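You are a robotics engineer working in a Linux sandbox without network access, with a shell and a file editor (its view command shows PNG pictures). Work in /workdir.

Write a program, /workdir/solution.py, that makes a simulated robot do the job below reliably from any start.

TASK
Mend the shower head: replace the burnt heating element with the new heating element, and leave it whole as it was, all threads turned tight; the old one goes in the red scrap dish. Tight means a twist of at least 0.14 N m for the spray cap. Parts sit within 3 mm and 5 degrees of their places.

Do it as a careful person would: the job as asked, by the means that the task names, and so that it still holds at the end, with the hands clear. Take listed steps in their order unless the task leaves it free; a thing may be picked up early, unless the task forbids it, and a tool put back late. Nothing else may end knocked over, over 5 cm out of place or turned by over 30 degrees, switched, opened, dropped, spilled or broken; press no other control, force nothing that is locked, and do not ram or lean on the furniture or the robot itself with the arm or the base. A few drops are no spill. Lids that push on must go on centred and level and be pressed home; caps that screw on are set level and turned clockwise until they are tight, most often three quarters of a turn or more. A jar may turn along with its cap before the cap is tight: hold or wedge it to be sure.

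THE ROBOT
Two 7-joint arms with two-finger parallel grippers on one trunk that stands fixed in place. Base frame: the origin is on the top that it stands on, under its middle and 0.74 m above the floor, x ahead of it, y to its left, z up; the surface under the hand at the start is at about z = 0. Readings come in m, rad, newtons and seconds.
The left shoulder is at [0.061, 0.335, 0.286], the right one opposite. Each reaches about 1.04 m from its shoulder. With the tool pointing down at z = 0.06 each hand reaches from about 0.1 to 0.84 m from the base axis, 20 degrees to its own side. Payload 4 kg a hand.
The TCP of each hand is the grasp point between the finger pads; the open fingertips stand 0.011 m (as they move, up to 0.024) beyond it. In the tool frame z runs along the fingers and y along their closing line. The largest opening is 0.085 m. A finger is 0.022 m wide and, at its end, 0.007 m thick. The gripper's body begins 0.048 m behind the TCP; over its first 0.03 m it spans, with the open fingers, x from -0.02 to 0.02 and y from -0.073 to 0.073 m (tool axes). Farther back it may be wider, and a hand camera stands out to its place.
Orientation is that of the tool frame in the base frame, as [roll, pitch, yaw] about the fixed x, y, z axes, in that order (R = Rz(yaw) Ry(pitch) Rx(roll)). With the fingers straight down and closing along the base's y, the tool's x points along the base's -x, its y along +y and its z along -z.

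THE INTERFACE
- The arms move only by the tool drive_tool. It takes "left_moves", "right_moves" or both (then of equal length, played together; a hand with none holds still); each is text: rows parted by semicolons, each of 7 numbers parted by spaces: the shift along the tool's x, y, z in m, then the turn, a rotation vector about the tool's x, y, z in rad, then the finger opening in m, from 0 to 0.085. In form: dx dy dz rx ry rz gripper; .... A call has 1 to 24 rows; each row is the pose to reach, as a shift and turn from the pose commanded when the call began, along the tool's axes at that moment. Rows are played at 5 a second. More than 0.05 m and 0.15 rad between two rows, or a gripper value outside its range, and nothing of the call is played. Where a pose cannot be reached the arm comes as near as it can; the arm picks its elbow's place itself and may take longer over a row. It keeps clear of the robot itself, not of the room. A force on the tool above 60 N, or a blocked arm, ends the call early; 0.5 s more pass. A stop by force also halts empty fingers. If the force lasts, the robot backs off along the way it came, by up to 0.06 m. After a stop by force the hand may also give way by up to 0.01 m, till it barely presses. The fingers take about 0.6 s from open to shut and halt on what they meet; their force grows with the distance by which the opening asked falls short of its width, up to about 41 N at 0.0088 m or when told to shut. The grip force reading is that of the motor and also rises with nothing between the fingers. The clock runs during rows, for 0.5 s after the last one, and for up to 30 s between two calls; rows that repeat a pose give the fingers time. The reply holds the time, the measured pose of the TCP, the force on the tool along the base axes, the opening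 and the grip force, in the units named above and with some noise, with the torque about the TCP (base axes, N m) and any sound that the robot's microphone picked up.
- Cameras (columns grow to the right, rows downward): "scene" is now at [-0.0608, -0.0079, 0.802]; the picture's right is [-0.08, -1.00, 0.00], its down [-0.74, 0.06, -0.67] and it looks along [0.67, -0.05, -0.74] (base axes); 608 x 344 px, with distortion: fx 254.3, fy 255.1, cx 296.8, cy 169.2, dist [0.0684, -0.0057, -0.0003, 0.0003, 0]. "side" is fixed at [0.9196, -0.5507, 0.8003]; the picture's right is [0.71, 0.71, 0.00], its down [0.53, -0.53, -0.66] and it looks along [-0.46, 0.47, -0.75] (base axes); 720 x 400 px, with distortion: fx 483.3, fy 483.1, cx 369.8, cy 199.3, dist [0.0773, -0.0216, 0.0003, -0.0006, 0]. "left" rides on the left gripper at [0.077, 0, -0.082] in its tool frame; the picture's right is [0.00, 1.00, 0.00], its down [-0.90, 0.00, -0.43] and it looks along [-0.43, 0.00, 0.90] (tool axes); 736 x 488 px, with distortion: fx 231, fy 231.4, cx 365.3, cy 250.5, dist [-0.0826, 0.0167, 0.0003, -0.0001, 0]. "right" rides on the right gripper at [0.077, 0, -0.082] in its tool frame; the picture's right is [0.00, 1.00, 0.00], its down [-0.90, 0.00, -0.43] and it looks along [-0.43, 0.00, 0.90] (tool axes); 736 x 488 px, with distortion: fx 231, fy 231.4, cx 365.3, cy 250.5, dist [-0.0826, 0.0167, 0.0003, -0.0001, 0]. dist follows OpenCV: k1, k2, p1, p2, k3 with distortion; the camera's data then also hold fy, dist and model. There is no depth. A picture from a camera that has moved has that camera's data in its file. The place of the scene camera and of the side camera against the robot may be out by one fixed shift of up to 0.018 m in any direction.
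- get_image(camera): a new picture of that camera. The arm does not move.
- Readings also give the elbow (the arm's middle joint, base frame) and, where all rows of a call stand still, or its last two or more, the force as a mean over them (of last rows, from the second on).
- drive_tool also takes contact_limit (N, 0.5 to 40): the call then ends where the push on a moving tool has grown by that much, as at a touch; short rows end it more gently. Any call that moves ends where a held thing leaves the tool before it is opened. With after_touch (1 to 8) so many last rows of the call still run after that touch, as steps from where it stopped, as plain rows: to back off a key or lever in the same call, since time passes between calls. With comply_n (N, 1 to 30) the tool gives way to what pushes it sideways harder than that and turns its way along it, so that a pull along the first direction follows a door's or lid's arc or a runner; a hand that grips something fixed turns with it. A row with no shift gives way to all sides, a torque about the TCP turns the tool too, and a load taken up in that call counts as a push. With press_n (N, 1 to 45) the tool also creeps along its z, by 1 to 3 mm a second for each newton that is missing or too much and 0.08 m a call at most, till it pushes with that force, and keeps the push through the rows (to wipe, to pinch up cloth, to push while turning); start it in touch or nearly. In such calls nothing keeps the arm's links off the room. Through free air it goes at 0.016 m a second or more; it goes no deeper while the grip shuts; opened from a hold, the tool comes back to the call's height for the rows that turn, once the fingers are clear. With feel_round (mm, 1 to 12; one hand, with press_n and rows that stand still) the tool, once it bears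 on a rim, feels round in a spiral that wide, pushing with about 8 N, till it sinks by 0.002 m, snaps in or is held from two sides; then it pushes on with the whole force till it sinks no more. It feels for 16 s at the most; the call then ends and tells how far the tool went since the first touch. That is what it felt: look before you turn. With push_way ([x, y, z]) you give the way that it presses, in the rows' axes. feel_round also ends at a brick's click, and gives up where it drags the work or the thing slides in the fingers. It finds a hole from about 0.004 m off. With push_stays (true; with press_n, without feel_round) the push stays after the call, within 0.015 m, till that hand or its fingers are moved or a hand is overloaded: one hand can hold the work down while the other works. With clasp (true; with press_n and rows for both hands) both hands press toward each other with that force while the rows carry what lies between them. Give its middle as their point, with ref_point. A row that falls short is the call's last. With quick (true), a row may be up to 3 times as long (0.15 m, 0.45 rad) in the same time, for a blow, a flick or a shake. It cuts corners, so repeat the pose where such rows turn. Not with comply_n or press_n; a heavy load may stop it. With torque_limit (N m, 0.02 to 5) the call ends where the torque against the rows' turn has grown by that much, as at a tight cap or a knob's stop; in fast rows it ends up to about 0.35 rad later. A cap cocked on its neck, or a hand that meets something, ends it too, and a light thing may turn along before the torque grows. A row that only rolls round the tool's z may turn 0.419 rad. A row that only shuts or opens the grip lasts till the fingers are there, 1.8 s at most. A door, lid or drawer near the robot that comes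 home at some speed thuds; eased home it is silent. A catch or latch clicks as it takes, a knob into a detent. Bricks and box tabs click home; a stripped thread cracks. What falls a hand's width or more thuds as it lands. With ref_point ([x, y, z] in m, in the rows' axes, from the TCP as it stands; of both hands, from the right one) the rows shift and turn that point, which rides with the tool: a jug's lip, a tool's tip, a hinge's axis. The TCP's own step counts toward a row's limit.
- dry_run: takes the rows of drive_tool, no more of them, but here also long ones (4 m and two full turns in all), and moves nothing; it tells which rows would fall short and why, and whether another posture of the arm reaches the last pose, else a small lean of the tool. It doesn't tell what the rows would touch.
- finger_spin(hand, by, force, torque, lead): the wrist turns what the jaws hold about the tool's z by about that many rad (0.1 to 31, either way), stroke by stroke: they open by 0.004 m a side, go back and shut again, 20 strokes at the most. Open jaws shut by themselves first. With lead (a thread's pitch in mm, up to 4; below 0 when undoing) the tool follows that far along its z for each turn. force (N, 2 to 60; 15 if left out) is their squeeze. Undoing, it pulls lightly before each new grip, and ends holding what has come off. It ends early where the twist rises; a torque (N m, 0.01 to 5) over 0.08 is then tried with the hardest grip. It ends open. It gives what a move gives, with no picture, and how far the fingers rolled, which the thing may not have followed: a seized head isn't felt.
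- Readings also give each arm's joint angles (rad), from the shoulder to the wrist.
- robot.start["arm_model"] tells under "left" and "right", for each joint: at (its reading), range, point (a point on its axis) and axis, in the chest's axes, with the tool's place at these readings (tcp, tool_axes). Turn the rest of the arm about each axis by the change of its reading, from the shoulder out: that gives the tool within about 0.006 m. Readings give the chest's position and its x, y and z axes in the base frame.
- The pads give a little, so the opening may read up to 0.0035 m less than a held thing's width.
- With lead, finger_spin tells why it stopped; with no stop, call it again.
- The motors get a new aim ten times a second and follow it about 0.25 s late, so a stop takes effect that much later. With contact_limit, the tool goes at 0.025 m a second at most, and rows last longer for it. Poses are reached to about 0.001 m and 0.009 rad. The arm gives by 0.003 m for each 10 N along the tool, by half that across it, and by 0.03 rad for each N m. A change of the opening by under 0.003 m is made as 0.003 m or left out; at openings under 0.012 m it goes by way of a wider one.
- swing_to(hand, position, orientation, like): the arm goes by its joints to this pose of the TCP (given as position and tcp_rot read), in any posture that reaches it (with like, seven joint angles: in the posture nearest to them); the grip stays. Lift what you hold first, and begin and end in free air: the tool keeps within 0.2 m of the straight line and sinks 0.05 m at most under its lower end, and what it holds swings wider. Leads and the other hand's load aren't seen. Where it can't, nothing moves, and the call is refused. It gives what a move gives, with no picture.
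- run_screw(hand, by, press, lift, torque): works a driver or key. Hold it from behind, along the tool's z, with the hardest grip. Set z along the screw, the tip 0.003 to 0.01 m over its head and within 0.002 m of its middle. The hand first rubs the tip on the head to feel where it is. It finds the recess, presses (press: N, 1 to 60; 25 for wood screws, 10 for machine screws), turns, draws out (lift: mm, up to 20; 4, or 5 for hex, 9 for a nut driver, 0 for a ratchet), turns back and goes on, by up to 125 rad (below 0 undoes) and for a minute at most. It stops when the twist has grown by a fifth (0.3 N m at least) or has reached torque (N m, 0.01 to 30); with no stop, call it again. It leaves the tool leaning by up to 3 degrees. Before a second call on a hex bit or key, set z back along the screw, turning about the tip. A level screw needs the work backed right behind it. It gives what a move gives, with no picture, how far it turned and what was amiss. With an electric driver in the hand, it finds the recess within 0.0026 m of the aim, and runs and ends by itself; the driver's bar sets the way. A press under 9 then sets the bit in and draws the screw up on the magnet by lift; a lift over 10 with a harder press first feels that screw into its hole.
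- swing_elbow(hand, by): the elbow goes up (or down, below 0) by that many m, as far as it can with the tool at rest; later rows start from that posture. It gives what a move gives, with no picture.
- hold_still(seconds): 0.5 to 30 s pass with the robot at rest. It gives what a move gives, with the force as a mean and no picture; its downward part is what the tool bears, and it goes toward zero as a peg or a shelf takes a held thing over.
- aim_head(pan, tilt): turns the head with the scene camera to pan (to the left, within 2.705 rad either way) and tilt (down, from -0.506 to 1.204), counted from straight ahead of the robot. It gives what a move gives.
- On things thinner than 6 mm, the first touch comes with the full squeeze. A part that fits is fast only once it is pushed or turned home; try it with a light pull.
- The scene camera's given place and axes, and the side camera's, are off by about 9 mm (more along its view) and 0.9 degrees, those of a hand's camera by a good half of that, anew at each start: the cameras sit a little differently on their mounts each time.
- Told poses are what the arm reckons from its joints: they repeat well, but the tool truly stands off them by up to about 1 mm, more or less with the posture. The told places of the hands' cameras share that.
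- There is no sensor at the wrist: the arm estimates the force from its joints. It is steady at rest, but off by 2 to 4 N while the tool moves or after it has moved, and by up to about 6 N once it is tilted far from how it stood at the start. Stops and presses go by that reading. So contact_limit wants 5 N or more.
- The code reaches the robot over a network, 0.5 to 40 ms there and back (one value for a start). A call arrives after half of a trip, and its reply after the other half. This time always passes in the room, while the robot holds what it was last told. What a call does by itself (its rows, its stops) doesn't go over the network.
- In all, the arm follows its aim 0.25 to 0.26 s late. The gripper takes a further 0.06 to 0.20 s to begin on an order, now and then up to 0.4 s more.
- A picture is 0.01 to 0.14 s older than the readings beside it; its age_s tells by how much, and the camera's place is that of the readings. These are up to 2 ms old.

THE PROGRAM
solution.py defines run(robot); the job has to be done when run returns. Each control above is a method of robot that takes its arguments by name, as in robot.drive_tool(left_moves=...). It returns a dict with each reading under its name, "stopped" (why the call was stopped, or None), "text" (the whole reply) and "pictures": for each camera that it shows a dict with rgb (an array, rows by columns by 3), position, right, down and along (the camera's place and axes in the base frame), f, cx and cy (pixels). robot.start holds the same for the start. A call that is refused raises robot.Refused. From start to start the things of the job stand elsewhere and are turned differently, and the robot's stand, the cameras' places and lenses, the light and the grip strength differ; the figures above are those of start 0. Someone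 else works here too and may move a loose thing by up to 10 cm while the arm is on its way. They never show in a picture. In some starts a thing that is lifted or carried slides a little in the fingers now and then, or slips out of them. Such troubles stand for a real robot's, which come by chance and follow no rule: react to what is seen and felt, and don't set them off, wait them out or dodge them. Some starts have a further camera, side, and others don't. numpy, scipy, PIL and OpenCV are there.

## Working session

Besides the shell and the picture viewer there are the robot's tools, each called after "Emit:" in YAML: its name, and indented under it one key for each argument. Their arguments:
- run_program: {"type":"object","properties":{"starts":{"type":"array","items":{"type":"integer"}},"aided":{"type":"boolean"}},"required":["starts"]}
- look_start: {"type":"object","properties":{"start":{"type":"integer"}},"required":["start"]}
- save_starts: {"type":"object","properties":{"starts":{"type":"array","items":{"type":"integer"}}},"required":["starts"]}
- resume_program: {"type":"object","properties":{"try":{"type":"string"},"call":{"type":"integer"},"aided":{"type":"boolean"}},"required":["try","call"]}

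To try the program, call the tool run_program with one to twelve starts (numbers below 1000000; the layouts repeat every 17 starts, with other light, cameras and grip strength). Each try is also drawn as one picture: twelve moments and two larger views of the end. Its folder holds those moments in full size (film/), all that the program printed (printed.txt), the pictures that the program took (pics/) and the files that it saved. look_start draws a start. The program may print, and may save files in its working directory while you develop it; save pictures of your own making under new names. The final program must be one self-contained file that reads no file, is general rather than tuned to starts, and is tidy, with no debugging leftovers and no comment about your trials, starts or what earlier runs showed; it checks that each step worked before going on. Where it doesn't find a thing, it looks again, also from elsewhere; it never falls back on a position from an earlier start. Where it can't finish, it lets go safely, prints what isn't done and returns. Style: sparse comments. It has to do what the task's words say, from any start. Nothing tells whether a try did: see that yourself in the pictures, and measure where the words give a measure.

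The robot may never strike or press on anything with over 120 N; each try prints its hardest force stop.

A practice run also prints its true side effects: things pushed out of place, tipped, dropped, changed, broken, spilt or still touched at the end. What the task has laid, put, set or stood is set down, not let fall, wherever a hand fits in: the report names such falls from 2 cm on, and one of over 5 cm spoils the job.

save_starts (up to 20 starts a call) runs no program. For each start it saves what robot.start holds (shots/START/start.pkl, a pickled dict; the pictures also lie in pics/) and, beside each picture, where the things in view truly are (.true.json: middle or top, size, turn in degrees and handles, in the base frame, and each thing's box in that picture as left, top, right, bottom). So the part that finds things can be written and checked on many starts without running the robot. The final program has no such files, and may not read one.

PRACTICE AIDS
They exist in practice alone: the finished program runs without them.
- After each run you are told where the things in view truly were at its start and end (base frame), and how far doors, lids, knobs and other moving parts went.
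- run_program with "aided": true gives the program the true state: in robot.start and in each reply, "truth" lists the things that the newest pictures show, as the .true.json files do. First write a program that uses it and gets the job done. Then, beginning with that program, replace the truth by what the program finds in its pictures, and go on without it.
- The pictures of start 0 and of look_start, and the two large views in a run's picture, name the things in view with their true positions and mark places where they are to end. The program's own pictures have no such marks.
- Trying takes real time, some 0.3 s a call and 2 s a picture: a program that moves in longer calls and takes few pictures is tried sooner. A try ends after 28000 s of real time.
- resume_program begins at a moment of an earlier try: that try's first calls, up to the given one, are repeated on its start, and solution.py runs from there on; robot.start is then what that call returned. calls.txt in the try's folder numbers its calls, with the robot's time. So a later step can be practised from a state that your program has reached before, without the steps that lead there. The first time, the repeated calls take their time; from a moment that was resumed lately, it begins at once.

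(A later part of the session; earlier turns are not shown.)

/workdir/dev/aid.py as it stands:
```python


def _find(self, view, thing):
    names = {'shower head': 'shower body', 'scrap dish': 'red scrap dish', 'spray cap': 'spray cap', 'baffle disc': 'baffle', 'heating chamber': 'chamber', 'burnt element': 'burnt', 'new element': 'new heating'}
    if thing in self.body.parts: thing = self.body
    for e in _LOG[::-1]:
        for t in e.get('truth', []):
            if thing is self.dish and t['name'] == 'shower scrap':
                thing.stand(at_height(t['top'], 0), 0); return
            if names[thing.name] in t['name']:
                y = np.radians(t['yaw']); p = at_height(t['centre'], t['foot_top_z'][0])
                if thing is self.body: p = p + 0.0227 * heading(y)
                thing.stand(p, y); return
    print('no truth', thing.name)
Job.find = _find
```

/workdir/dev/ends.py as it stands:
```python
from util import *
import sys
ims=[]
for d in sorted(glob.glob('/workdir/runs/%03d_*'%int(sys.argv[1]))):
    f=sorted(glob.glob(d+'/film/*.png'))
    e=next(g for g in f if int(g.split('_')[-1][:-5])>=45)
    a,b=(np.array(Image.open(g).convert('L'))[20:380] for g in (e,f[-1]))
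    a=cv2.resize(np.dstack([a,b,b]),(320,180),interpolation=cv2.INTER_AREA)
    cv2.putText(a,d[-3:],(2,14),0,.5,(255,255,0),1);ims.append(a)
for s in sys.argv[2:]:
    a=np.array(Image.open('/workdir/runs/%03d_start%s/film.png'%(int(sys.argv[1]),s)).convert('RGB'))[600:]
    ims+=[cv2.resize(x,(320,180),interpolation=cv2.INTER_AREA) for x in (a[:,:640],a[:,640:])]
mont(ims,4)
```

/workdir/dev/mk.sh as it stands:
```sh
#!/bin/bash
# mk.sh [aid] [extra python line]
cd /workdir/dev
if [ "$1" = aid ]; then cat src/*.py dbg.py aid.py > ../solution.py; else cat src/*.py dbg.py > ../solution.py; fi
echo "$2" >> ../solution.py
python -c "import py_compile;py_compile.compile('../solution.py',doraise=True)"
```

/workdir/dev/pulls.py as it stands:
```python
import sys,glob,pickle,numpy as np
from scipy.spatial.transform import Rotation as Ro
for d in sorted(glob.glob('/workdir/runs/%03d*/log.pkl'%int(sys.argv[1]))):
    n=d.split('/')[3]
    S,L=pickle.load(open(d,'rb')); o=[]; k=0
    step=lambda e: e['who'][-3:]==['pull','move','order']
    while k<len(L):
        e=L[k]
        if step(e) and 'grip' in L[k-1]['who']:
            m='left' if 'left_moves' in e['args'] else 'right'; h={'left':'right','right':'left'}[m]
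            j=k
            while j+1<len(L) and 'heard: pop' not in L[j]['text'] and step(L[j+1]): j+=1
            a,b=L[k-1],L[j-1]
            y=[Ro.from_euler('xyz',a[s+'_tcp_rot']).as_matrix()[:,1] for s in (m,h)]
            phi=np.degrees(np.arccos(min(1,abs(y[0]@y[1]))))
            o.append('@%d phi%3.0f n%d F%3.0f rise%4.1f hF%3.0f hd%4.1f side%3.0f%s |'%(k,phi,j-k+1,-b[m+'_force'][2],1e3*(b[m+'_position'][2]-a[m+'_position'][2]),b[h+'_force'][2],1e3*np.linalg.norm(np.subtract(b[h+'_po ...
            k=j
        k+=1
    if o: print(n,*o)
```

Emit:
run_program:
  starts: [216,217,218,219,220,221,222,223,224,225,226,227]

```text
start 216: the program ran to its end; ended at 679 s after 444 calls; force stops 0; side effects: none; picture: runs/074_start216/film.png
truly, at the start (base frame, m): shower body middle [0.616, -0.155, 0.033], turned 5.0 degrees; new heating element middle [0.816, -0.164, 0.026], turned -4.0 degrees; spray cap middle [0.639, -0.153, 0.084], turned 5.0 degrees; shower scrap top [0.422, -0.22, 0.004], turned -1.0 degrees; red scrap dish middle [0.422, -0.22, 0.013], turned -1.0 degrees; shower leaflet middle [0.695, 0.164, 0.133], turned -2.0 degrees
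truly, at the end (base frame, m): shower body middle [0.617, -0.159, 0.033], turned 16.0 degrees; new heating element middle [0.639, -0.153, 0.058], turned 16.0 degrees; spray cap middle [0.639, -0.153, 0.084], turned 17.0 degrees; burnt heating element middle [0.423, -0.219, 0.026], turned 23.0 degrees; shower scrap top [0.422, -0.22, 0.004], turned -1.0 degrees
truly, parts that move: kitchen light switch slides from 0 (shut) to 4 (open) mm: -0 at the start, -0 to -0 on the way, -0 at the end
The new element is in, the shower head is shut tight and the burnt element is in the dish.

start 217: the program ran to its end; ended at 649 s after 439 calls; force stops 0; side effects: none; picture: runs/074_start217/film.png
truly, at the start (base frame, m): shower body middle [0.497, 0.022, 0.033], turned -4.0 degrees; new heating element middle [0.751, 0.151, 0.026], turned 65.0 degrees; spray cap middle [0.52, 0.02, 0.084], turned -4.0 degrees; shower scrap top [0.363, -0.109, 0.004], turned 33.0 degrees; shower leaflet middle [0.313, 0.304, 0.133], turned 39.0 degrees; red scrap dish middle [0.363, -0.109, 0.013], turned 33.0 degrees
truly, at the end (base frame, m): shower body middle [0.497, 0.022, 0.033], turned -4.0 degrees; new heating element middle [0.519, 0.021, 0.058], turned -4.0 degrees; spray cap middle [0.519, 0.021, 0.084], turned -10.0 degrees; burnt heating element middle [0.365, -0.111, 0.026], turned -22.0 degrees; shower scrap top [0.363, -0.109, 0.004], turned 33.0 degrees
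truly, parts that move: syrup box flap turns from 0 (shut) to 150 (open) degrees: 4 at the start, 4 to 4 on the way, 4 at the end
The new element is in, the shower head is shut tight and the burnt element is in the dish.

start 218: the program ran to its end; ended at 579 s after 378 calls; force stops 0; side effects: none; picture: runs/074_start218/film.png
truly, at the start (base frame, m): shower body middle [0.463, 0.042, 0.033], turned 75.0 degrees; new heating element middle [0.65, 0.172, 0.026], turned 50.0 degrees; spray cap middle [0.469, 0.063, 0.084], turned 75.0 degrees; shower scrap top [0.389, -0.146, 0.004], turned 41.0 degrees; shower leaflet middle [0.3, 0.291, 0.133], turned 40.0 degrees; red scrap dish middle [0.389, -0.146, 0.013], turned 41.0 degrees; small green tray middle [0.65, 0.172, 0.006], turned 50.0 degrees
truly, at the end (base frame, m): shower body middle [0.46, 0.039, 0.033], turned 69.0 degrees; new heating element middle [0.468, 0.06, 0.058], turned 69.0 degrees; spray cap middle [0.468, 0.06, 0.084], turned 66.0 degrees; burnt heating element middle [0.39, -0.144, 0.026], turned 67.0 degrees; shower scrap top [0.389, -0.146, 0.004], turned 41.0 degrees; guava middle [-0.018, 0.811, 0.395], turned -45.0 degrees
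truly, parts that move: syrup box flap turns from 0 (shut) to 150 (open) degrees: 4 at the start, 4 to 4 on the way, 4 at the end; kitchen light switch slides from 0 (shut) to 4 (open) mm: -0 at the start, -0 to -0 on the way, -0 at the end
The new element is in, the shower head is shut tight and the burnt element is in the dish.

start 219: the program ran to its end; ended at 704 s after 454 calls; force stops 0; side effects: none; picture: runs/074_start219/film.png
truly, at the start (base frame, m): shower body middle [0.25, 0.281, 0.033], turned 103.0 degrees; new heating element middle [0.328, 0.535, 0.026], turned 69.0 degrees; spray cap middle [0.245, 0.303, 0.084], turned 103.0 degrees; shower scrap top [0.212, 0.086, 0.004], turned 83.0 degrees; red scrap dish middle [0.212, 0.086, 0.013], turned 83.0 degrees; small green tray middle [0.328, 0.535, 0.006], turned 69.0 degrees
truly, at the end (base frame, m): shower body middle [0.251, 0.282, 0.033], turned 104.0 degrees; new heating element middle [0.245, 0.304, 0.058], turned 104.0 degrees; spray cap middle [0.245, 0.304, 0.084], turned 100.0 degrees; burnt heating element middle [0.213, 0.088, 0.026], turned 112.0 degrees; shower scrap top [0.212, 0.086, 0.004], turned 83.0 degrees
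The new element is in, the shower head is shut tight and the burnt element is in the dish.

start 220: the program ran to its end; ended at 612 s after 378 calls; force stops 0; side effects: none; picture: runs/074_start220/film.png
truly, at the start (base frame, m): shower body middle [0.426, -0.212, 0.033], turned 49.0 degrees; new heating element middle [0.662, -0.285, 0.026], turned -3.0 degrees; spray cap middle [0.441, -0.195, 0.084], turned 49.0 degrees; shower scrap top [0.22, -0.218, 0.004], turned -1.0 degrees; shower leaflet middle [0.468, 0.157, 0.133], turned 4.0 degrees
truly, at the end (base frame, m): shower body middle [0.422, -0.212, 0.033], turned 45.0 degrees; new heating element middle [0.438, -0.196, 0.058], turned 45.0 degrees; spray cap middle [0.438, -0.196, 0.084], turned 44.0 degrees; burnt heating element middle [0.222, -0.216, 0.026], turned 45.0 degrees; shower scrap top [0.22, -0.218, 0.004], turned -1.0 degrees
truly, parts that move: kitchen light switch slides from 0 (shut) to 4 (open) mm: -0 at the start, -0 to -0 on the way, -0 at the end; syrup box flap turns from 0 (shut) to 150 (open) degrees: 4 at the start, 4 to 4 on the way, 4 at the end
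The new element is in, the shower head is shut tight and the burnt element is in the dish.

start 221: the program ran to its end; ended at 699 s after 447 calls; force stops 0; side effects: none; picture: runs/074_start221/film.png
truly, at the start (base frame, m): shower body middle [0.615, -0.154, 0.033], turned 38.0 degrees; new heating element middle [0.841, -0.154, 0.026], turned 24.0 degrees; spray cap middle [0.633, -0.14, 0.084], turned 38.0 degrees; shower scrap top [0.431, -0.183, 0.004], turned 6.0 degrees; shower leaflet middle [0.665, 0.152, 0.133], turned -10.0 degrees; red scrap dish middle [0.431, -0.183, 0.013], turned 6.0 degrees
truly, at the end (base frame, m): shower body middle [0.615, -0.154, 0.033], turned 38.0 degrees; new heating element middle [0.633, -0.14, 0.058], turned 38.0 degrees; spray cap middle [0.633, -0.14, 0.084], turned 34.0 degrees; burnt heating element middle [0.432, -0.182, 0.026], turned 67.0 degrees; shower scrap top [0.431, -0.183, 0.004], turned 6.0 degrees
truly, parts that move: kitchen light switch slides from 0 (shut) to 4 (open) mm: -0 at the start, -0 to -0 on the way, -0 at the end
The new element is in, the shower head is shut tight and the burnt element is in the dish.

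start 222: the program ran to its end; ended at 568 s after 370 calls; force stops 0; side effects: none; picture: runs/074_start222/film.png
truly, at the start (base frame, m): shower body middle [0.237, 0.089, 0.033], turned 75.0 degrees; new heating element middle [0.234, 0.324, 0.026], turned 68.0 degrees; spray cap middle [0.243, 0.111, 0.084], turned 75.0 degrees; shower scrap top [0.169, -0.114, 0.004], turned 90.0 degrees; red scrap dish middle [0.169, -0.114, 0.013], turned 90.0 degrees
truly, at the end (base frame, m): shower body middle [0.235, 0.093, 0.033], turned 68.0 degrees; new heating element middle [0.243, 0.114, 0.058], turned 67.0 degrees; spray cap middle [0.243, 0.114, 0.084], turned 65.0 degrees; burnt heating element middle [0.168, -0.112, 0.026], turned 113.0 degrees; shower scrap top [0.169, -0.114, 0.004], turned 90.0 degrees
The new element is in, the shower head is shut tight and the burnt element is in the dish.

start 223: the program ran to its end; ended at 865 s after 539 calls; force stops 0; side effects: none; picture: runs/074_start223/film.png
truly, at the start (base frame, m): shower body middle [0.577, -0.024, 0.033], turned 31.0 degrees; new heating element middle [0.673, 0.204, 0.026], turned 10.0 degrees; spray cap middle [0.596, -0.012, 0.084], turned 31.0 degrees; shower scrap top [0.363, -0.089, 0.004], turned 55.0 degrees; shower leaflet middle [0.308, 0.275, 0.133], turned 32.0 degrees; red scrap dish middle [0.363, -0.089, 0.013], turned 55.0 degrees; small green tray middle [0.673, 0.204, 0.006], turned 10.0 degrees
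truly, at the end (base frame, m): shower body middle [0.576, -0.024, 0.033], turned 31.0 degrees; new heating element middle [0.596, -0.012, 0.058], turned 31.0 degrees; spray cap middle [0.596, -0.012, 0.084], turned 103.0 degrees; burnt heating element middle [0.364, -0.091, 0.026], turned 90.0 degrees; shower scrap top [0.363, -0.089, 0.004], turned 55.0 degrees
truly, parts that move: syrup box flap turns from 0 (shut) to 150 (open) degrees: 4 at the start, 4 to 4 on the way, 4 at the end
Trouble: the spray cap slipped out.
The new element is in, the shower head is shut tight and the burnt element is in the dish.

start 224: the program ran to its end; ended at 859 s after 487 calls; force stops 0; side effects: none; picture: runs/074_start224/film.png
truly, at the start (base frame, m): shower body middle [0.534, -0.041, 0.033], turned 24.0 degrees; new heating element middle [0.663, 0.177, 0.026], turned 49.0 degrees; spray cap middle [0.555, -0.032, 0.084], turned 24.0 degrees; shower scrap top [0.375, -0.134, 0.004], turned 45.0 degrees; shower leaflet middle [0.319, 0.283, 0.133], turned 39.0 degrees; red scrap dish middle [0.375, -0.134, 0.013], turned 45.0 degrees
truly, at the end (base frame, m): shower body middle [0.534, -0.041, 0.033], turned 24.0 degrees; new heating element middle [0.555, -0.031, 0.058], turned 23.0 degrees; spray cap middle [0.555, -0.031, 0.084], turned 25.0 degrees; burnt heating element middle [0.373, -0.134, 0.026], turned -22.0 degrees; shower scrap top [0.375, -0.134, 0.004], turned 45.0 degrees
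truly, parts that move: syrup box flap turns from 0 (shut) to 150 (open) degrees: 4 at the start, 4 to 4 on the way, 4 at the end
Trouble: the left arm finds no free way.
Trouble: the left arm finds no free way.
Trouble: the left arm finds no free way.
The new element is in, the shower head is shut tight and the burnt element is in the dish.

start 225: the program ran to its end; ended at 781 s after 497 calls; force stops 0; side effects: none; picture: runs/074_start225/film.png
truly, at the start (base frame, m): shower body middle [0.611, -0.252, 0.033], turned -39.0 degrees; new heating element middle [0.872, -0.235, 0.026], turned 29.0 degrees; spray cap middle [0.629, -0.266, 0.084], turned -39.0 degrees; shower scrap top [0.428, -0.21, 0.004], turned 8.0 degrees; shower leaflet middle [0.672, 0.142, 0.133], turned -8.0 degrees; red scrap dish middle [0.428, -0.21, 0.013], turned 8.0 degrees
truly, at the end (base frame, m): shower body middle [0.611, -0.253, 0.033], turned -39.0 degrees; new heating element middle [0.629, -0.267, 0.058], turned -39.0 degrees; spray cap middle [0.629, -0.267, 0.084], turned 170.0 degrees; burnt heating element middle [0.428, -0.212, 0.026], turned 67.0 degrees; shower scrap top [0.428, -0.21, 0.004], turned 8.0 degrees
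truly, parts that move: kitchen light switch slides from 0 (shut) to 4 (open) mm: -0 at the start, -0 to -0 on the way, -0 at the end
Trouble: the spray cap slipped out.
The new element is in, the shower head is shut tight and the burnt element is in the dish.

start 226: the program ran to its end; ended at 639 s after 437 calls; force stops 0; side effects: none; picture: runs/074_start226/film.png
truly, at the start (base frame, m): shower body middle [0.539, -0.006, 0.033], turned 37.0 degrees; new heating element middle [0.694, 0.208, 0.026], turned 47.0 degrees; spray cap middle [0.557, 0.008, 0.084], turned 37.0 degrees; shower scrap top [0.354, -0.084, 0.004], turned 54.0 degrees; shower leaflet middle [0.328, 0.284, 0.133], turned 46.0 degrees; red scrap dish middle [0.354, -0.084, 0.013], turned 54.0 degrees; small green tray middle [0.694, 0.208, 0.006], turned 47.0 degrees
truly, at the end (base frame, m): shower body middle [0.539, -0.006, 0.033], turned 37.0 degrees; new heating element middle [0.557, 0.007, 0.058], turned 37.0 degrees; spray cap middle [0.557, 0.007, 0.084], turned 35.0 degrees; burnt heating element middle [0.357, -0.083, 0.026], turned 0.0 degrees; shower scrap top [0.354, -0.084, 0.004], turned 54.0 degrees
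truly, parts that move: syrup box flap turns from 0 (shut) to 150 (open) degrees: 4 at the start, 4 to 4 on the way, 4 at the end
The new element is in, the shower head is shut tight and the burnt element is in the dish.

start 227: the program ran to its end; ended at 683 s after 441 calls; force stops 0; side effects: none; picture: runs/074_start227/film.png
truly, at the start (base frame, m): shower body middle [0.639, -0.153, 0.033], turned -9.0 degrees; new heating element middle [0.88, -0.184, 0.026], turned 11.0 degrees; spray cap middle [0.661, -0.156, 0.084], turned -9.0 degrees; shower scrap top [0.446, -0.186, 0.004], turned -6.0 degrees; shower leaflet middle [0.682, 0.169, 0.133], turned 8.0 degrees; red scrap dish middle [0.446, -0.186, 0.013], turned -6.0 degrees
truly, at the end (base frame, m): shower body middle [0.639, -0.152, 0.033], turned -9.0 degrees; new heating element middle [0.662, -0.155, 0.058], turned -9.0 degrees; spray cap middle [0.662, -0.155, 0.084], turned -19.0 degrees; burnt heating element middle [0.447, -0.185, 0.026], turned 45.0 degrees; shower scrap top [0.446, -0.186, 0.004], turned -6.0 degrees
truly, parts that move: kitchen light switch slides from 0 (shut) to 4 (open) mm: -0 at the start, -0 to -0 on the way, -0 at the end
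The new element is in, the shower head is shut tight and the burnt element is in the dish.
```

```bash
cd /workdir; cp solution.py dev/solution_074.py; for s in 223 225; do tail -62 runs/074_start$s/calls.txt | awk '{printf "%s:%s:%s ", $1,$2,substr($4,1,1)}'; echo; done; awk '{if ($2-p>9) print $0, $2-p; p=$2}' runs/074_start224/calls.txt; cd dev; python ends.py 74
```

```text
478:775.4:d 479:776.2:d 480:776.9:d 481:777.6:d 482:779.0:d 483:787.2:d 484:788.5:d 485:789.9:d 486:791.0:d 487:798.4:s 488:803.9:s 489:804.0:g 490:805.0:d 491:806.9:d 492:807.6:d 493:808.4:d 494:809.1:d 495:809.9:d 496:810.6:d 497:812.4:d 498:816.0:d 499:816.1:g 500:818.6:d 501:818.6:g 502:821.1:d 503:821.1:g 504:823.6:d 505:823.6:g 506:826.1:d 507:826.1:g 508:827.8:d 509:829.1:d 510:830.5:d 511:831.8:d 512:833.1:d 513:834.2:d 514:834.3:g 515:835.6:d 516:837.0:s 517:837.0:g 518:838.0:d 519:840.2:d 520:840.9:d 521:841.6:d 522:842.4:d 523:843.1:d 524:843.9:d 525:845.7:d 526:846.8:d 527:846.9:g 528:848.8:s 529:850.8:s 530:850.9:g 531:852.0:d 532:854.4:d 533:855.5:d 534:856.6:d 535:856.7:g 536:859.0:s 537:860.8:s 538:862.6:s 539:864.6:s 
436:682.6:d 437:683.3:d 438:684.0:d 439:684.7:d 440:685.5:d 441:686.1:d 442:687.8:d 443:697.4:d 444:698.7:d 445:699.8:d 446:701.1:d 447:709.6:s 448:716.9:s 449:716.9:g 450:718.0:d 451:720.1:d 452:720.8:d 453:721.5:d 454:723.5:d 455:728.6:d 456:728.6:g 457:731.0:d 458:731.0:g 459:733.5:d 460:733.5:g 461:735.9:d 462:735.9:g 463:738.4:d 464:738.4:g 465:740.0:d 466:741.3:d 467:742.6:d 468:743.9:d 469:745.2:d 470:746.5:d 471:747.8:d 472:747.8:g 473:749.0:d 474:751.2:s 475:752.9:s 476:752.9:g 477:754.1:d 478:756.2:d 479:756.9:d 480:757.6:d 481:758.3:d 482:759.0:d 483:759.7:d 484:761.0:d 485:762.1:d 486:762.1:g 487:766.3:s 488:767.7:s 489:767.7:g 490:769.0:d 491:771.2:d 492:772.3:d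 493:773.5:d 494:773.5:g 495:776.7:s 496:778.7:s 497:780.6:s 
51 100.5 s swing_to 13.1
90 170.7 s swing_to 13.1
139 248.8 s drive_tool 9.4
193 355.6 s drive_tool 21.9
201 384.7 s drive_tool 21.6
209 406.8 s swing_to 14.9
261 518.8 s drive_tool 22.5
267 533.6 s swing_to 9.1
269 544.1 s swing_to 10.5
424 758.8 s swing_to 16.9
434 777.1 s drive_tool 9.7
440 798.9 s swing_to 11.4
```

View /workdir/v/a.png

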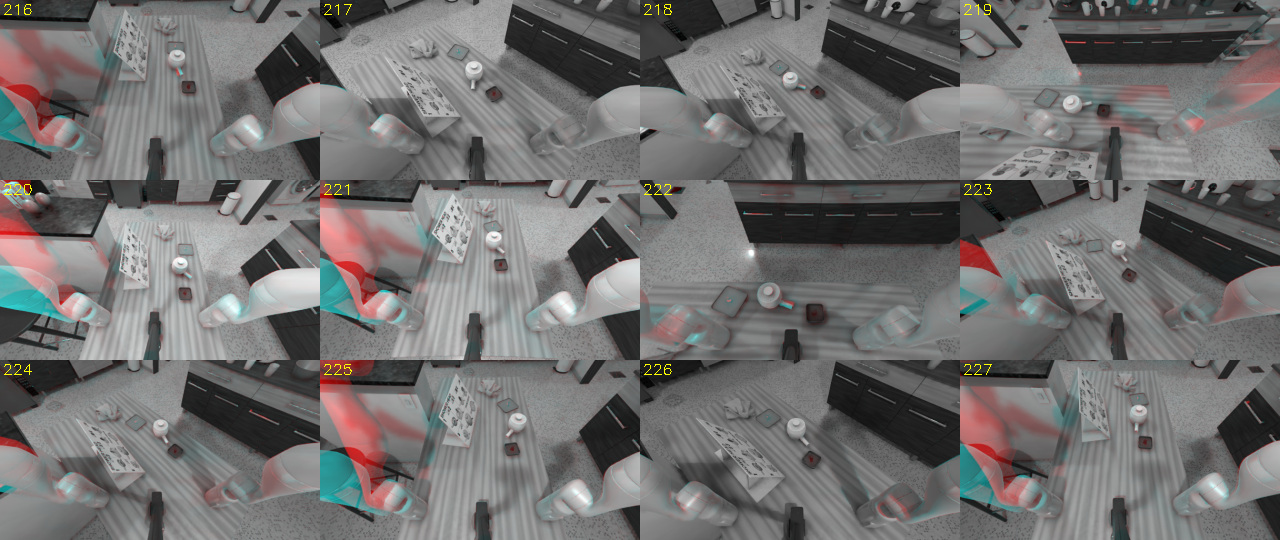

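View /workdir/runs/074_start224/film.png

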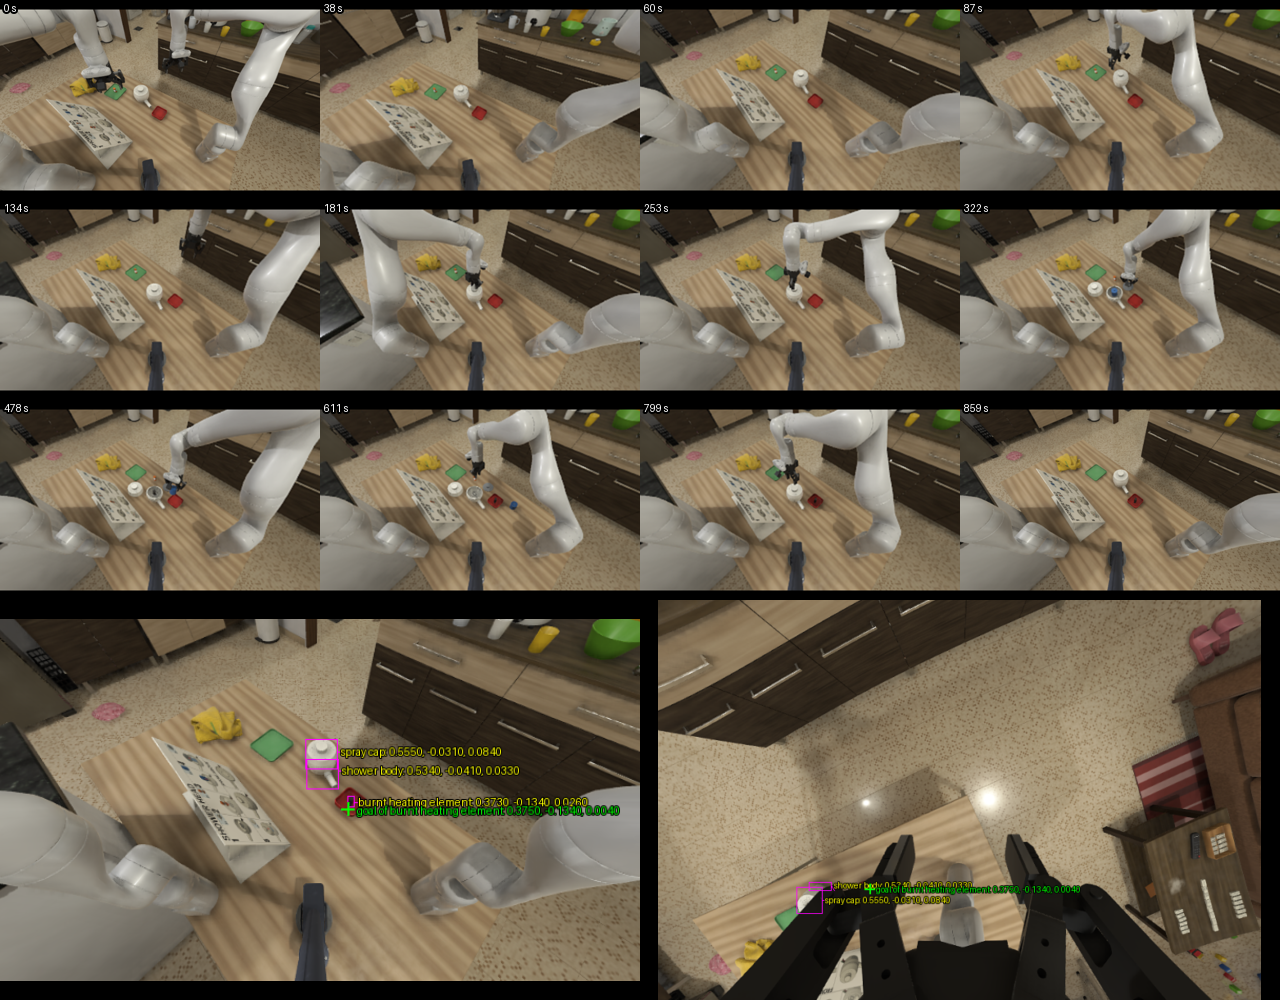

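```bash
cd /workdir; cat > solution.py <<'E'
def run(robot):
    s = robot.start
    print('torque at the end of the last stroke', s['right_wrist_torque'], 'force', s['right_force'])
    def turns():
        print([(t['name'], t.get('turn', t.get('yaw')), t['centre']) for t in robot.get_image(camera='right')['truth'] if t['name'] in ('spray cap', 'shower body')])
    turns()
    rows = ['0 0 0 0 0 0 0'] * 4 + ['0 0 0 0 0 %.3f 0' % (0.055 * k) for k in range(1, 7)]
    r = robot.drive_tool(right_moves=';'.join(rows), press_n=30)
    print('after 19 more degrees', r['right_wrist_torque'])
    turns()
    robot.drive_tool(right_moves='0 0 -0.008 0 0 0 0')
    r = robot.drive_tool(right_moves='0 0 0 0 0 0 0.062; 0 0 -0.01 0 0 0 0.062; 0 0 -0.01 0 0 0.05 0.062')
    print('free', r['right_wrist_torque'])
E
```

```text
(no output)
```

Emit:
resume_program:
  try: "074_start223"
  call: 506
  aided: true

```text
start 223: the program ran to its end; ended at 831 s after 5 calls; force stops 0; side effects: none; picture: runs/075_start223/film.png
truly, at the start (base frame, m): shower body middle [0.577, -0.024, 0.033], turned 31.0 degrees; new heating element middle [0.673, 0.204, 0.026], turned 10.0 degrees; spray cap middle [0.596, -0.012, 0.084], turned 31.0 degrees; shower scrap top [0.363, -0.089, 0.004], turned 55.0 degrees; shower leaflet middle [0.308, 0.275, 0.133], turned 32.0 degrees; red scrap dish middle [0.363, -0.089, 0.013], turned 55.0 degrees; small green tray middle [0.673, 0.204, 0.006], turned 10.0 degrees
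truly, at the end (base frame, m): shower body middle [0.314, 0.05, 0.033], turned 26.0 degrees; new heating element middle [0.334, 0.06, 0.058], turned 26.0 degrees; spray cap middle [0.334, 0.06, 0.084], turned 98.0 degrees; burnt heating element middle [0.364, -0.091, 0.026], turned 90.0 degrees; shower scrap top [0.363, -0.089, 0.004], turned 55.0 degrees; red scrap dish middle [0.363, -0.089, 0.013], turned 55.0 degrees; shower leaflet middle [0.308, 0.275, 0.133], turned 32.0 degrees; small green tray middle [0.673, 0.204, 0.006], turned 10.0 degrees
truly, parts that move: kitchen light switch slides from 0 (shut) to 4 (open) mm: -0 at the start, -0 to -0 on the way, -0 at the end
torque at the end of the last stroke [-0.49, 0.3, 0.5] force [3.6, -1.6, 29.2]
[('shower body', 46.0, [0.319, 0.045, 0.033]), ('spray cap', 118.0, [0.335, 0.061, 0.084])]
after 19 more degrees [-0.81, 0.27, 0.33]
[('shower body', 27.0, [0.315, 0.05, 0.033]), ('spray cap', 99.0, [0.335, 0.06, 0.084])]
free [0.01, -0.08, -0.06]
```

Emit:
resume_program:
  try: "074_start225"
  call: 463
  aided: true

```text
start 225: the program ran to its end; ended at 744 s after 5 calls; force stops 0; side effects: none; picture: runs/076_start225/film.png
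truly, at the start (base frame, m): shower body middle [0.611, -0.252, 0.033], turned -39.0 degrees; new heating element middle [0.872, -0.235, 0.026], turned 29.0 degrees; spray cap middle [0.629, -0.266, 0.084], turned -39.0 degrees; shower scrap top [0.428, -0.21, 0.004], turned 8.0 degrees; shower leaflet middle [0.672, 0.142, 0.133], turned -8.0 degrees; red scrap dish middle [0.428, -0.21, 0.013], turned 8.0 degrees
truly, at the end (base frame, m): shower body middle [0.533, -0.291, 0.033], turned 14.0 degrees; new heating element middle [0.555, -0.285, 0.058], turned 14.0 degrees; spray cap middle [0.555, -0.285, 0.084], turned -137.0 degrees; burnt heating element middle [0.428, -0.212, 0.026], turned 67.0 degrees; shower scrap top [0.428, -0.21, 0.004], turned 8.0 degrees; red scrap dish middle [0.428, -0.21, 0.013], turned 8.0 degrees; small green tray middle [0.872, -0.235, 0.006], turned 29.0 degrees; shower leaflet middle [0.672, 0.142, 0.133], turned -8.0 degrees
truly, parts that move: kitchen light switch slides from 0 (shut) to 4 (open) mm: -0 at the start, -0 to -0 on the way, -0 at the end
torque at the end of the last stroke [-0.39, 0.51, 0.65] force [-1.3, -3.0, 31.8]
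[('shower body', 34.0, [0.537, -0.297, 0.033]), ('spray cap', -118.0, [0.556, -0.284, 0.084])]
after 19 more degrees [-0.32, 0.77, 0.56]
[('shower body', 15.0, [0.534, -0.291, 0.033]), ('spray cap', -136.0, [0.556, -0.285, 0.084])]
free [-0.04, 0.06, 0.13]
```

```bash
cd /workdir/dev; ./mk.sh x "_STOP=9"
```

```text
(no output)
```

Emit:
run_program:
  starts: [224,207,190]
  aided: true

```text
start 224: the program ran to its end; ended at 522 s after 287 calls; force stops 0; side effects: none; picture: runs/077_start224/film.png
truly, at the start (base frame, m): shower body middle [0.534, -0.041, 0.033], turned 24.0 degrees; new heating element middle [0.663, 0.177, 0.026], turned 49.0 degrees; spray cap middle [0.555, -0.032, 0.084], turned 24.0 degrees; shower scrap top [0.375, -0.134, 0.004], turned 45.0 degrees; shower leaflet middle [0.319, 0.283, 0.133], turned 39.0 degrees; red scrap dish middle [0.375, -0.134, 0.013], turned 45.0 degrees
truly, at the end (base frame, m): shower body middle [0.401, 0.005, 0.033], turned 32.0 degrees; baffle disc middle [0.509, 0.135, 0.008], turned 32.0 degrees; new heating element middle [0.571, 0.015, 0.022], turned 47.0 degrees; heating chamber middle [0.33, -0.255, 0.029], turned 31.0 degrees; spray cap middle [0.525, -0.089, 0.028], turned -103.0 degrees; burnt heating element middle [0.373, -0.135, 0.026], turned 0.0 degrees; shower scrap top [0.375, -0.134, 0.004], turned 45.0 degrees; red scrap dish middle [0.375, -0.134, 0.013], turned 45.0 degrees; shower leaflet middle [0.319, 0.283, 0.133], turned 39.0 degrees; small green tray middle [0.663, 0.177, 0.006], turned 49.0 degrees
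truly, parts that move: syrup box flap turns from 0 (shut) to 150 (open) degrees: 4 at the start, 4 to 4 on the way, 4 at the end
  T@189 remove/pull/hold_down/go/route
Trouble: the left arm finds no free way.
cpu 68

start 207: the program ran to its end; ended at 512 s after 287 calls; force stops 0; side effects: none; picture: runs/077_start207/film.png
truly, at the start (base frame, m): shower body middle [0.534, -0.041, 0.033], turned 24.0 degrees; new heating element middle [0.663, 0.177, 0.026], turned 49.0 degrees; spray cap middle [0.555, -0.032, 0.084], turned 24.0 degrees; shower scrap top [0.375, -0.134, 0.004], turned 45.0 degrees; shower leaflet middle [0.319, 0.283, 0.133], turned 39.0 degrees; red scrap dish middle [0.375, -0.134, 0.013], turned 45.0 degrees
truly, at the end (base frame, m): shower body middle [0.388, 0.017, 0.033], turned 38.0 degrees; baffle disc middle [0.465, 0.179, 0.008], turned 98.0 degrees; new heating element middle [0.555, 0.029, 0.022], turned 48.0 degrees; heating chamber middle [0.63, 0.014, 0.029], turned 37.0 degrees; spray cap middle [0.526, -0.074, 0.028], turned -171.0 degrees; burnt heating element middle [0.372, -0.133, 0.026], turned 0.0 degrees; shower scrap top [0.375, -0.134, 0.004], turned 45.0 degrees; red scrap dish middle [0.375, -0.134, 0.013], turned 45.0 degrees; shower leaflet middle [0.319, 0.283, 0.133], turned 39.0 degrees; small green tray middle [0.663, 0.177, 0.006], turned 49.0 degrees
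truly, parts that move: syrup box flap turns from 0 (shut) to 150 (open) degrees: 4 at the start, 4 to 4 on the way, 4 at the end
  T@189 remove/pull/hold_down/go/route
Trouble: the left arm finds no free way.
cpu 68

start 190: the program ran to its end; ended at 586 s after 307 calls; force stops 0; side effects: none; picture: runs/077_start190/film.png
truly, at the start (base frame, m): shower body middle [0.534, -0.041, 0.033], turned 24.0 degrees; new heating element middle [0.663, 0.177, 0.026], turned 49.0 degrees; spray cap middle [0.555, -0.032, 0.084], turned 24.0 degrees; shower scrap top [0.375, -0.134, 0.004], turned 45.0 degrees; shower leaflet middle [0.32, 0.283, 0.133], turned 39.0 degrees; small green tray middle [0.663, 0.177, 0.006], turned 49.0 degrees; red scrap dish middle [0.375, -0.134, 0.013], turned 45.0 degrees
truly, at the end (base frame, m): shower body middle [0.4, 0.005, 0.033], turned 29.0 degrees; baffle disc middle [0.51, -0.09, 0.008], turned 28.0 degrees; new heating element middle [0.585, 0.015, 0.022], turned 48.0 degrees; heating chamber middle [0.18, 0.031, 0.029], turned 89.0 degrees; spray cap middle [0.466, 0.166, 0.028], turned -102.0 degrees; burnt heating element middle [0.377, -0.134, 0.026], turned 0.0 degrees; shower scrap top [0.375, -0.134, 0.004], turned 45.0 degrees; red scrap dish middle [0.375, -0.134, 0.013], turned 45.0 degrees; shower leaflet middle [0.32, 0.283, 0.133], turned 39.0 degrees; small green tray middle [0.663, 0.177, 0.006], turned 49.0 degrees
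truly, parts that move: syrup box flap turns from 0 (shut) to 150 (open) degrees: 4 at the start, 4 to 4 on the way, 4 at the end
REFUSED swing_to swing_to was refused (it found no way there; nothing moved)
REFUSED swing_to swing_to was refused (it found no way there; nothing moved)
REFUSED swing_to swing_to was refused (it found no way there; nothing moved)
REFUSED swing_to swing_to was refused (it found no way there; nothing moved)
Trouble: swing_to was refused (it found no way there; nothing moved).
cpu 108
```

```bash
cd /workdir/dev; cp solution_074.py ../solution.py; python pulls.py 77; cat src/b_chain.py | sed -n 41,115p; cat src/d_space.py; grep -l "matplotlib\|ImageDraw\|cv2.circle" t*.py | tr '\n' ' '; cat util.py
```

```text
077_start190 @228 phi 76 n7 F 22 rise 1.4 hF 35 hd 1.0 side  2 | @281 phi 14 n2 F  4 rise 0.0 hF 20 hd 0.0 side  2 |
077_start207 @216 phi 75 n5 F 18 rise 0.1 hF 33 hd 0.3 side  3 | @266 phi  7 n2 F  7 rise 0.0 hF 22 hd 0.0 side  3 |
077_start224 @219 phi 89 n5 F 12 rise 0.0 hF 33 hd 0.1 side  1 | @266 phi  2 n2 F  5 rise 0.0 hF 20 hd 0.0 side  1 |
        forearm = Rotation.from_euler('ZYZ', first).as_matrix() @ turn(np.outer(elbow, [0, 1, 0]))
        m = forearm.transpose(0, 2, 1) @ rotation @ self.straight.T
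        last = [azimuth(m[:, :, 2]), np.arccos(m[:, 2, 2].clip(-1, 1)), np.arctan2(m[:, 2, 1], -m[:, 2, 0])]
        joints = wrap(np.column_stack([first, elbow, *last]) * self.signs)
        joints[(abs(bend) > 1) | (ahead == 0)] = np.nan
        return joints

    def rolled(self, joints, step, count):
        """The postures that the drive passes while it turns the tool about the vertical."""
        path = [joints]
        for _ in range(count):
            tcp, _, points, axes = self.forward(path[-1])
            jacobian = np.dstack([np.cross(axes, tcp[:, None] - points), axes])
            path.append(path[-1] + np.linalg.pinv(jacobian)[:, 5] * step)
        return np.concatenate(path)

    def pieces(self, a, b):
        """Cuts a joint move into nearly straight pieces, as the robot takes another way where one bows far."""
        tcp = self.forward(np.linspace(a, b, 9))[0]
        bow = norm(tcp - np.linspace(tcp[0], tcp[-1], 9), axis=1).max()
        return np.linspace(a, b, int(np.sqrt(bow / 0.025)) + 2)[1:]

    def slack(self, joints):
        """Angle to the nearest joint limit, stretched elbow or straight wrist."""
        free = np.minimum(joints - self.limits[:, 0], self.limits[:, 1] - joints).min(1)
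        return np.nan_to_num(np.min([free, 1.4 - joints[:, 1], joints[:, 3] - 0.3, joints[:, 5] - 0.2], 0), nan=-1)

    def spheres(self, joints, on_tool):
        """Centres and radii of spheres that cover the arm, from its post to the tool."""
        tcp, rotation, points, axes = self.forward(joints)
        shoulder, elbow, wrist = points[:, 1], points[:, 3], points[:, 5]
        post = [at_height(self.shoulder, z) for z in (0.03, 0.08, 0.13, 0.18, 0.23)]
        links = [(np.broadcast_to(centre, tcp.shape), 0.05) for centre in post]
        bulge = 0.028 * np.sign(self.offsets[0]) * axes[:, 1]
        links += [(shoulder - 0.6 * bulge, 0.05)]
        links += [(shoulder + k * (elbow - shoulder) + bulge, 0.048) for k in np.linspace(0, 0.24, 5)]
        links += [(shoulder + k * (elbow - shoulder), 0.055) for k in np.linspace(0.34, 0.87, 5)]
        links += [(elbow + k * axes[:, 3], 0.052) for k in (-0.026, 0.026)]
        links += [(elbow + k * (wrist - elbow), 0.05) for k in (0.2, 0.4, 0.6, 0.8)]
        links += [(wrist + k * axes[:, 5], 0.043) for k in (-0.02, 0.02)]
        hand = tcp[:, None] + on_tool[:, :3] @ rotation.transpose(0, 2, 1)
        centres = np.concatenate([np.stack([c for c, _ in links], 1), hand], 1)
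        return centres, np.r_[[r for _, r in links], on_tool[:, 3]]


SHOULDER, UPPER_ARM, ELBOW, HAND = 6, 11, 16, 24  # where these groups of spheres begin


def fingertip(opening):
    return np.interp(opening, [0, 0.044, 0.07, 0.085], [0.0245, 0.022, 0.017, 0.011])


def hand_spheres(opening):
    """Spheres in the tool frame; the last four are the fingers."""
    spheres = [(0, 0, z, 0.044) for z in (-0.26, -0.22, -0.18, -0.14, -0.1)]
    spheres += [(0.085, y, -0.097, 0.022) for y in (-0.04, -0.013, 0.013, 0.04)] + [(0.05, 0, -0.135, 0.03)]
    half, tip = opening / 2, fingertip(opening)
    jaw = [(0.03 + 0.56 * half, -0.06, 0.024), (0.016 + half, tip - 0.052, 0.02),
           (0.003 + half, tip - 0.028, 0.012), (0.002 + half, tip - 0.009, 0.011)]
    return np.array(spheres + [(0, side * y, z, r) for y, z, r in jaw for side in (-1, 1)])


def gripper_solids(opening):
    """What a hand's camera sees of its own gripper, in the tool frame."""
    half, tip = opening / 2, fingertip(opening)
    sections = [box((-x, x), ys, [z]) for x, ys, z in (
        (0.011, (half, half + 0.007), tip),
        (0.0135, (half, half + 0.013), tip - 0.014),
        (0.0135, (half, half + 0.016), tip - 0.036),
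        (0.019, (half + 0.002, half + 0.028), tip - 0.046),
        (0.02, (0, 0.04 + 0.5 * half), -0.075))]
    pieces = [np.r_[a, b] * [1, side, 1] for a, b in zip(sections, sections[1:]) for side in (-1, 1)]
    return [Solid(points) for points in pieces + [box((-0.02, 0.025), (-0.03, 0.03), (-0.058, -0.08))]]


class Space:
    """The room round the robot. What no camera has looked through counts as taken."""

    CELL, ORIGIN, SHAPE = 0.015, np.array([-0.6, -1.2, 0.0]), (122, 161, 44)
    CEILING, OVERHANG = 0.48, 0.38

    def __init__(self):
        self.grid = self.ORIGIN + self.CELL * np.moveaxis(np.indices(self.SHAPE), 0, -1)
        self.ground = self.grid[:, :, 0]
        self.taken = self.grid[..., 2] <= self.CEILING
        self.wood, self.plain = np.zeros((2, *self.SHAPE[:2]))
        self.things = []
        self.refresh()

    def refresh(self):
        level = int(self.OVERHANG / self.CELL)
        self.taken[..., level:] = np.logical_and.accumulate(self.taken[..., level:], 2)
        labels, _ = ndimage.label(self.taken)
        self.taken &= np.isin(labels, labels[..., :3]) | large_parts(self.taken, 400)
        outside, inside = (ndimage.distance_transform_edt(mask) for mask in (~self.taken, self.taken))
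        self.field = self.CELL * (outside - inside)

    def carve(self, view, doubt, shower):
        """Frees what lies in front of table, floor, flat things and shower, less `doubt` pixels."""
        backdrop = view.mask('backdrop').astype(np.uint8)
        outline = [at_height(shower, z) + r * heading(around(16)) for r, z in ((0.135, 0.02), (0.075, 0.11))]
        pixels, inside = view.project(np.concatenate(outline))
        if inside.any():
            cv2.fillConvexPoly(backdrop, cv2.convexHull(pixels[inside].astype(np.int32)), 1)
        backdrop = large_parts(cv2.morphologyEx(backdrop, cv2.MORPH_CLOSE, np.ones((3, 3))), 2500)
        backdrop = cv2.distanceTransform(backdrop.astype(np.uint8), cv2.DIST_L2, 3) > doubt
        self.taken[self.taken] = view.sample(backdrop, self.grid[self.taken]) < 0.5
        # The table's grain runs one way, while the floor is speckled.
        speckle = view.sample(cv2.blur(np.sqrt(abs(cv2.cornerMinEigenVal(view.light, 5))), (5, 5)), self.ground)
        wood = view.sample(view.mask('wood'), self.ground) > 0.99
        if wood.any():
            self.wood += wood
            self.plain += wood & (speckle < np.sqrt(np.percentile(speckle[wood], [10, 80]).prod()).clip(0.011, 0.016))

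    def table(self):
        """For each ground cell, the distances to the table's edge and to whatever lies on it."""
        plain = ndimage.binary_opening(self.plain > 0.55 * self.wood, iterations=2)
        labels, _ = ndimage.label(plain)
        near = np.min([norm(self.ground - at_height(t.position, 0), axis=2) for t in self.things], 0) < 0.2
        cells = np.argwhere(plain & np.isin(labels, labels[near]) & large_parts(plain, 100))
        top = np.zeros(plain.shape, np.uint8)
        if len(cells):
            cv2.fillConvexPoly(top, cv2.convexHull(cells[:, ::-1].astype(np.int32)), 1)
        return [self.CELL * ndimage.distance_transform_edt(m) for m in (top, self.wood > 0)]

    def distance(self, points, ignored=(), table=True):
        cells = np.moveaxis((points - self.ORIGIN) / self.CELL, -1, 0)
        gap = ndimage.map_coordinates(self.field, cells, order=1, mode='nearest')
        if table:
            gap = np.minimum(gap, points[..., 2])
        for thing in self.things:
            if thing not in ignored:
                for top, radius in thing.pillars():
                    aside, above = norm(points[..., :2] - top[:2], axis=-1) - radius, points[..., 2] - top[2]
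                    within = np.maximum(aside, above).clip(None, 0)
                    gap = np.minimum(gap, np.hypot(aside.clip(0), above.clip(0)) + within)
        return gap


def large_parts(mask, least):
    labels, _ = ndimage.label(mask)
    return (np.bincount(labels.ravel()) >= least)[labels] & (labels > 0)


t13.py t33.py import json,glob,pickle,numpy as np,cv2
from PIL import Image
np.set_printoptions(precision=4,suppress=True,linewidth=200)
def tru(s):
    T={}
    for f in glob.glob(f'/workdir/shots/{s}/pics/*.true.json'):
        for t in json.load(open(f))['things']: T[t['name']]=t
    return T
def start(s): return pickle.load(open(f'/workdir/shots/{s}/start.pkl','rb'))
def mont(ims,cols,out='/workdir/v/a.png',sc=1):
    ims=[Image.open(f).convert('RGB') if isinstance(f,str) else Image.fromarray(np.clip(f,0,255).astype(np.uint8)).convert('RGB') for f in ims]
    w=max(i.width for i in ims);h=max(i.height for i in ims)
    M=Image.new('RGB',(w*cols,h*((len(ims)+cols-1)//cols)))
    for k,i in enumerate(ims): M.paste(i,((k%cols)*w,(k//cols)*h))
    if sc!=1: M=M.resize((int(M.width*sc),int(M.height*sc)),Image.LANCZOS)
    M.save(out)
def shots(run,pat='shot_*'):
    d=glob.glob(f'/workdir/runs/{run:03d}_*')[0]
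    return [pickle.load(open(f,'rb')) for f in sorted(glob.glob(f'{d}/{pat}.pkl'))]
def P(o): return list(o['pictures'].values())[0]
def log(run,s):
    return pickle.load(open(f'/workdir/runs/{run:03d}_start{s}/log.pkl','rb'))
def src(pat='*'):
    return ''.join(open(f).read() for f in sorted(glob.glob(f'/workdir/dev/src/{pat}_*.py')))
```

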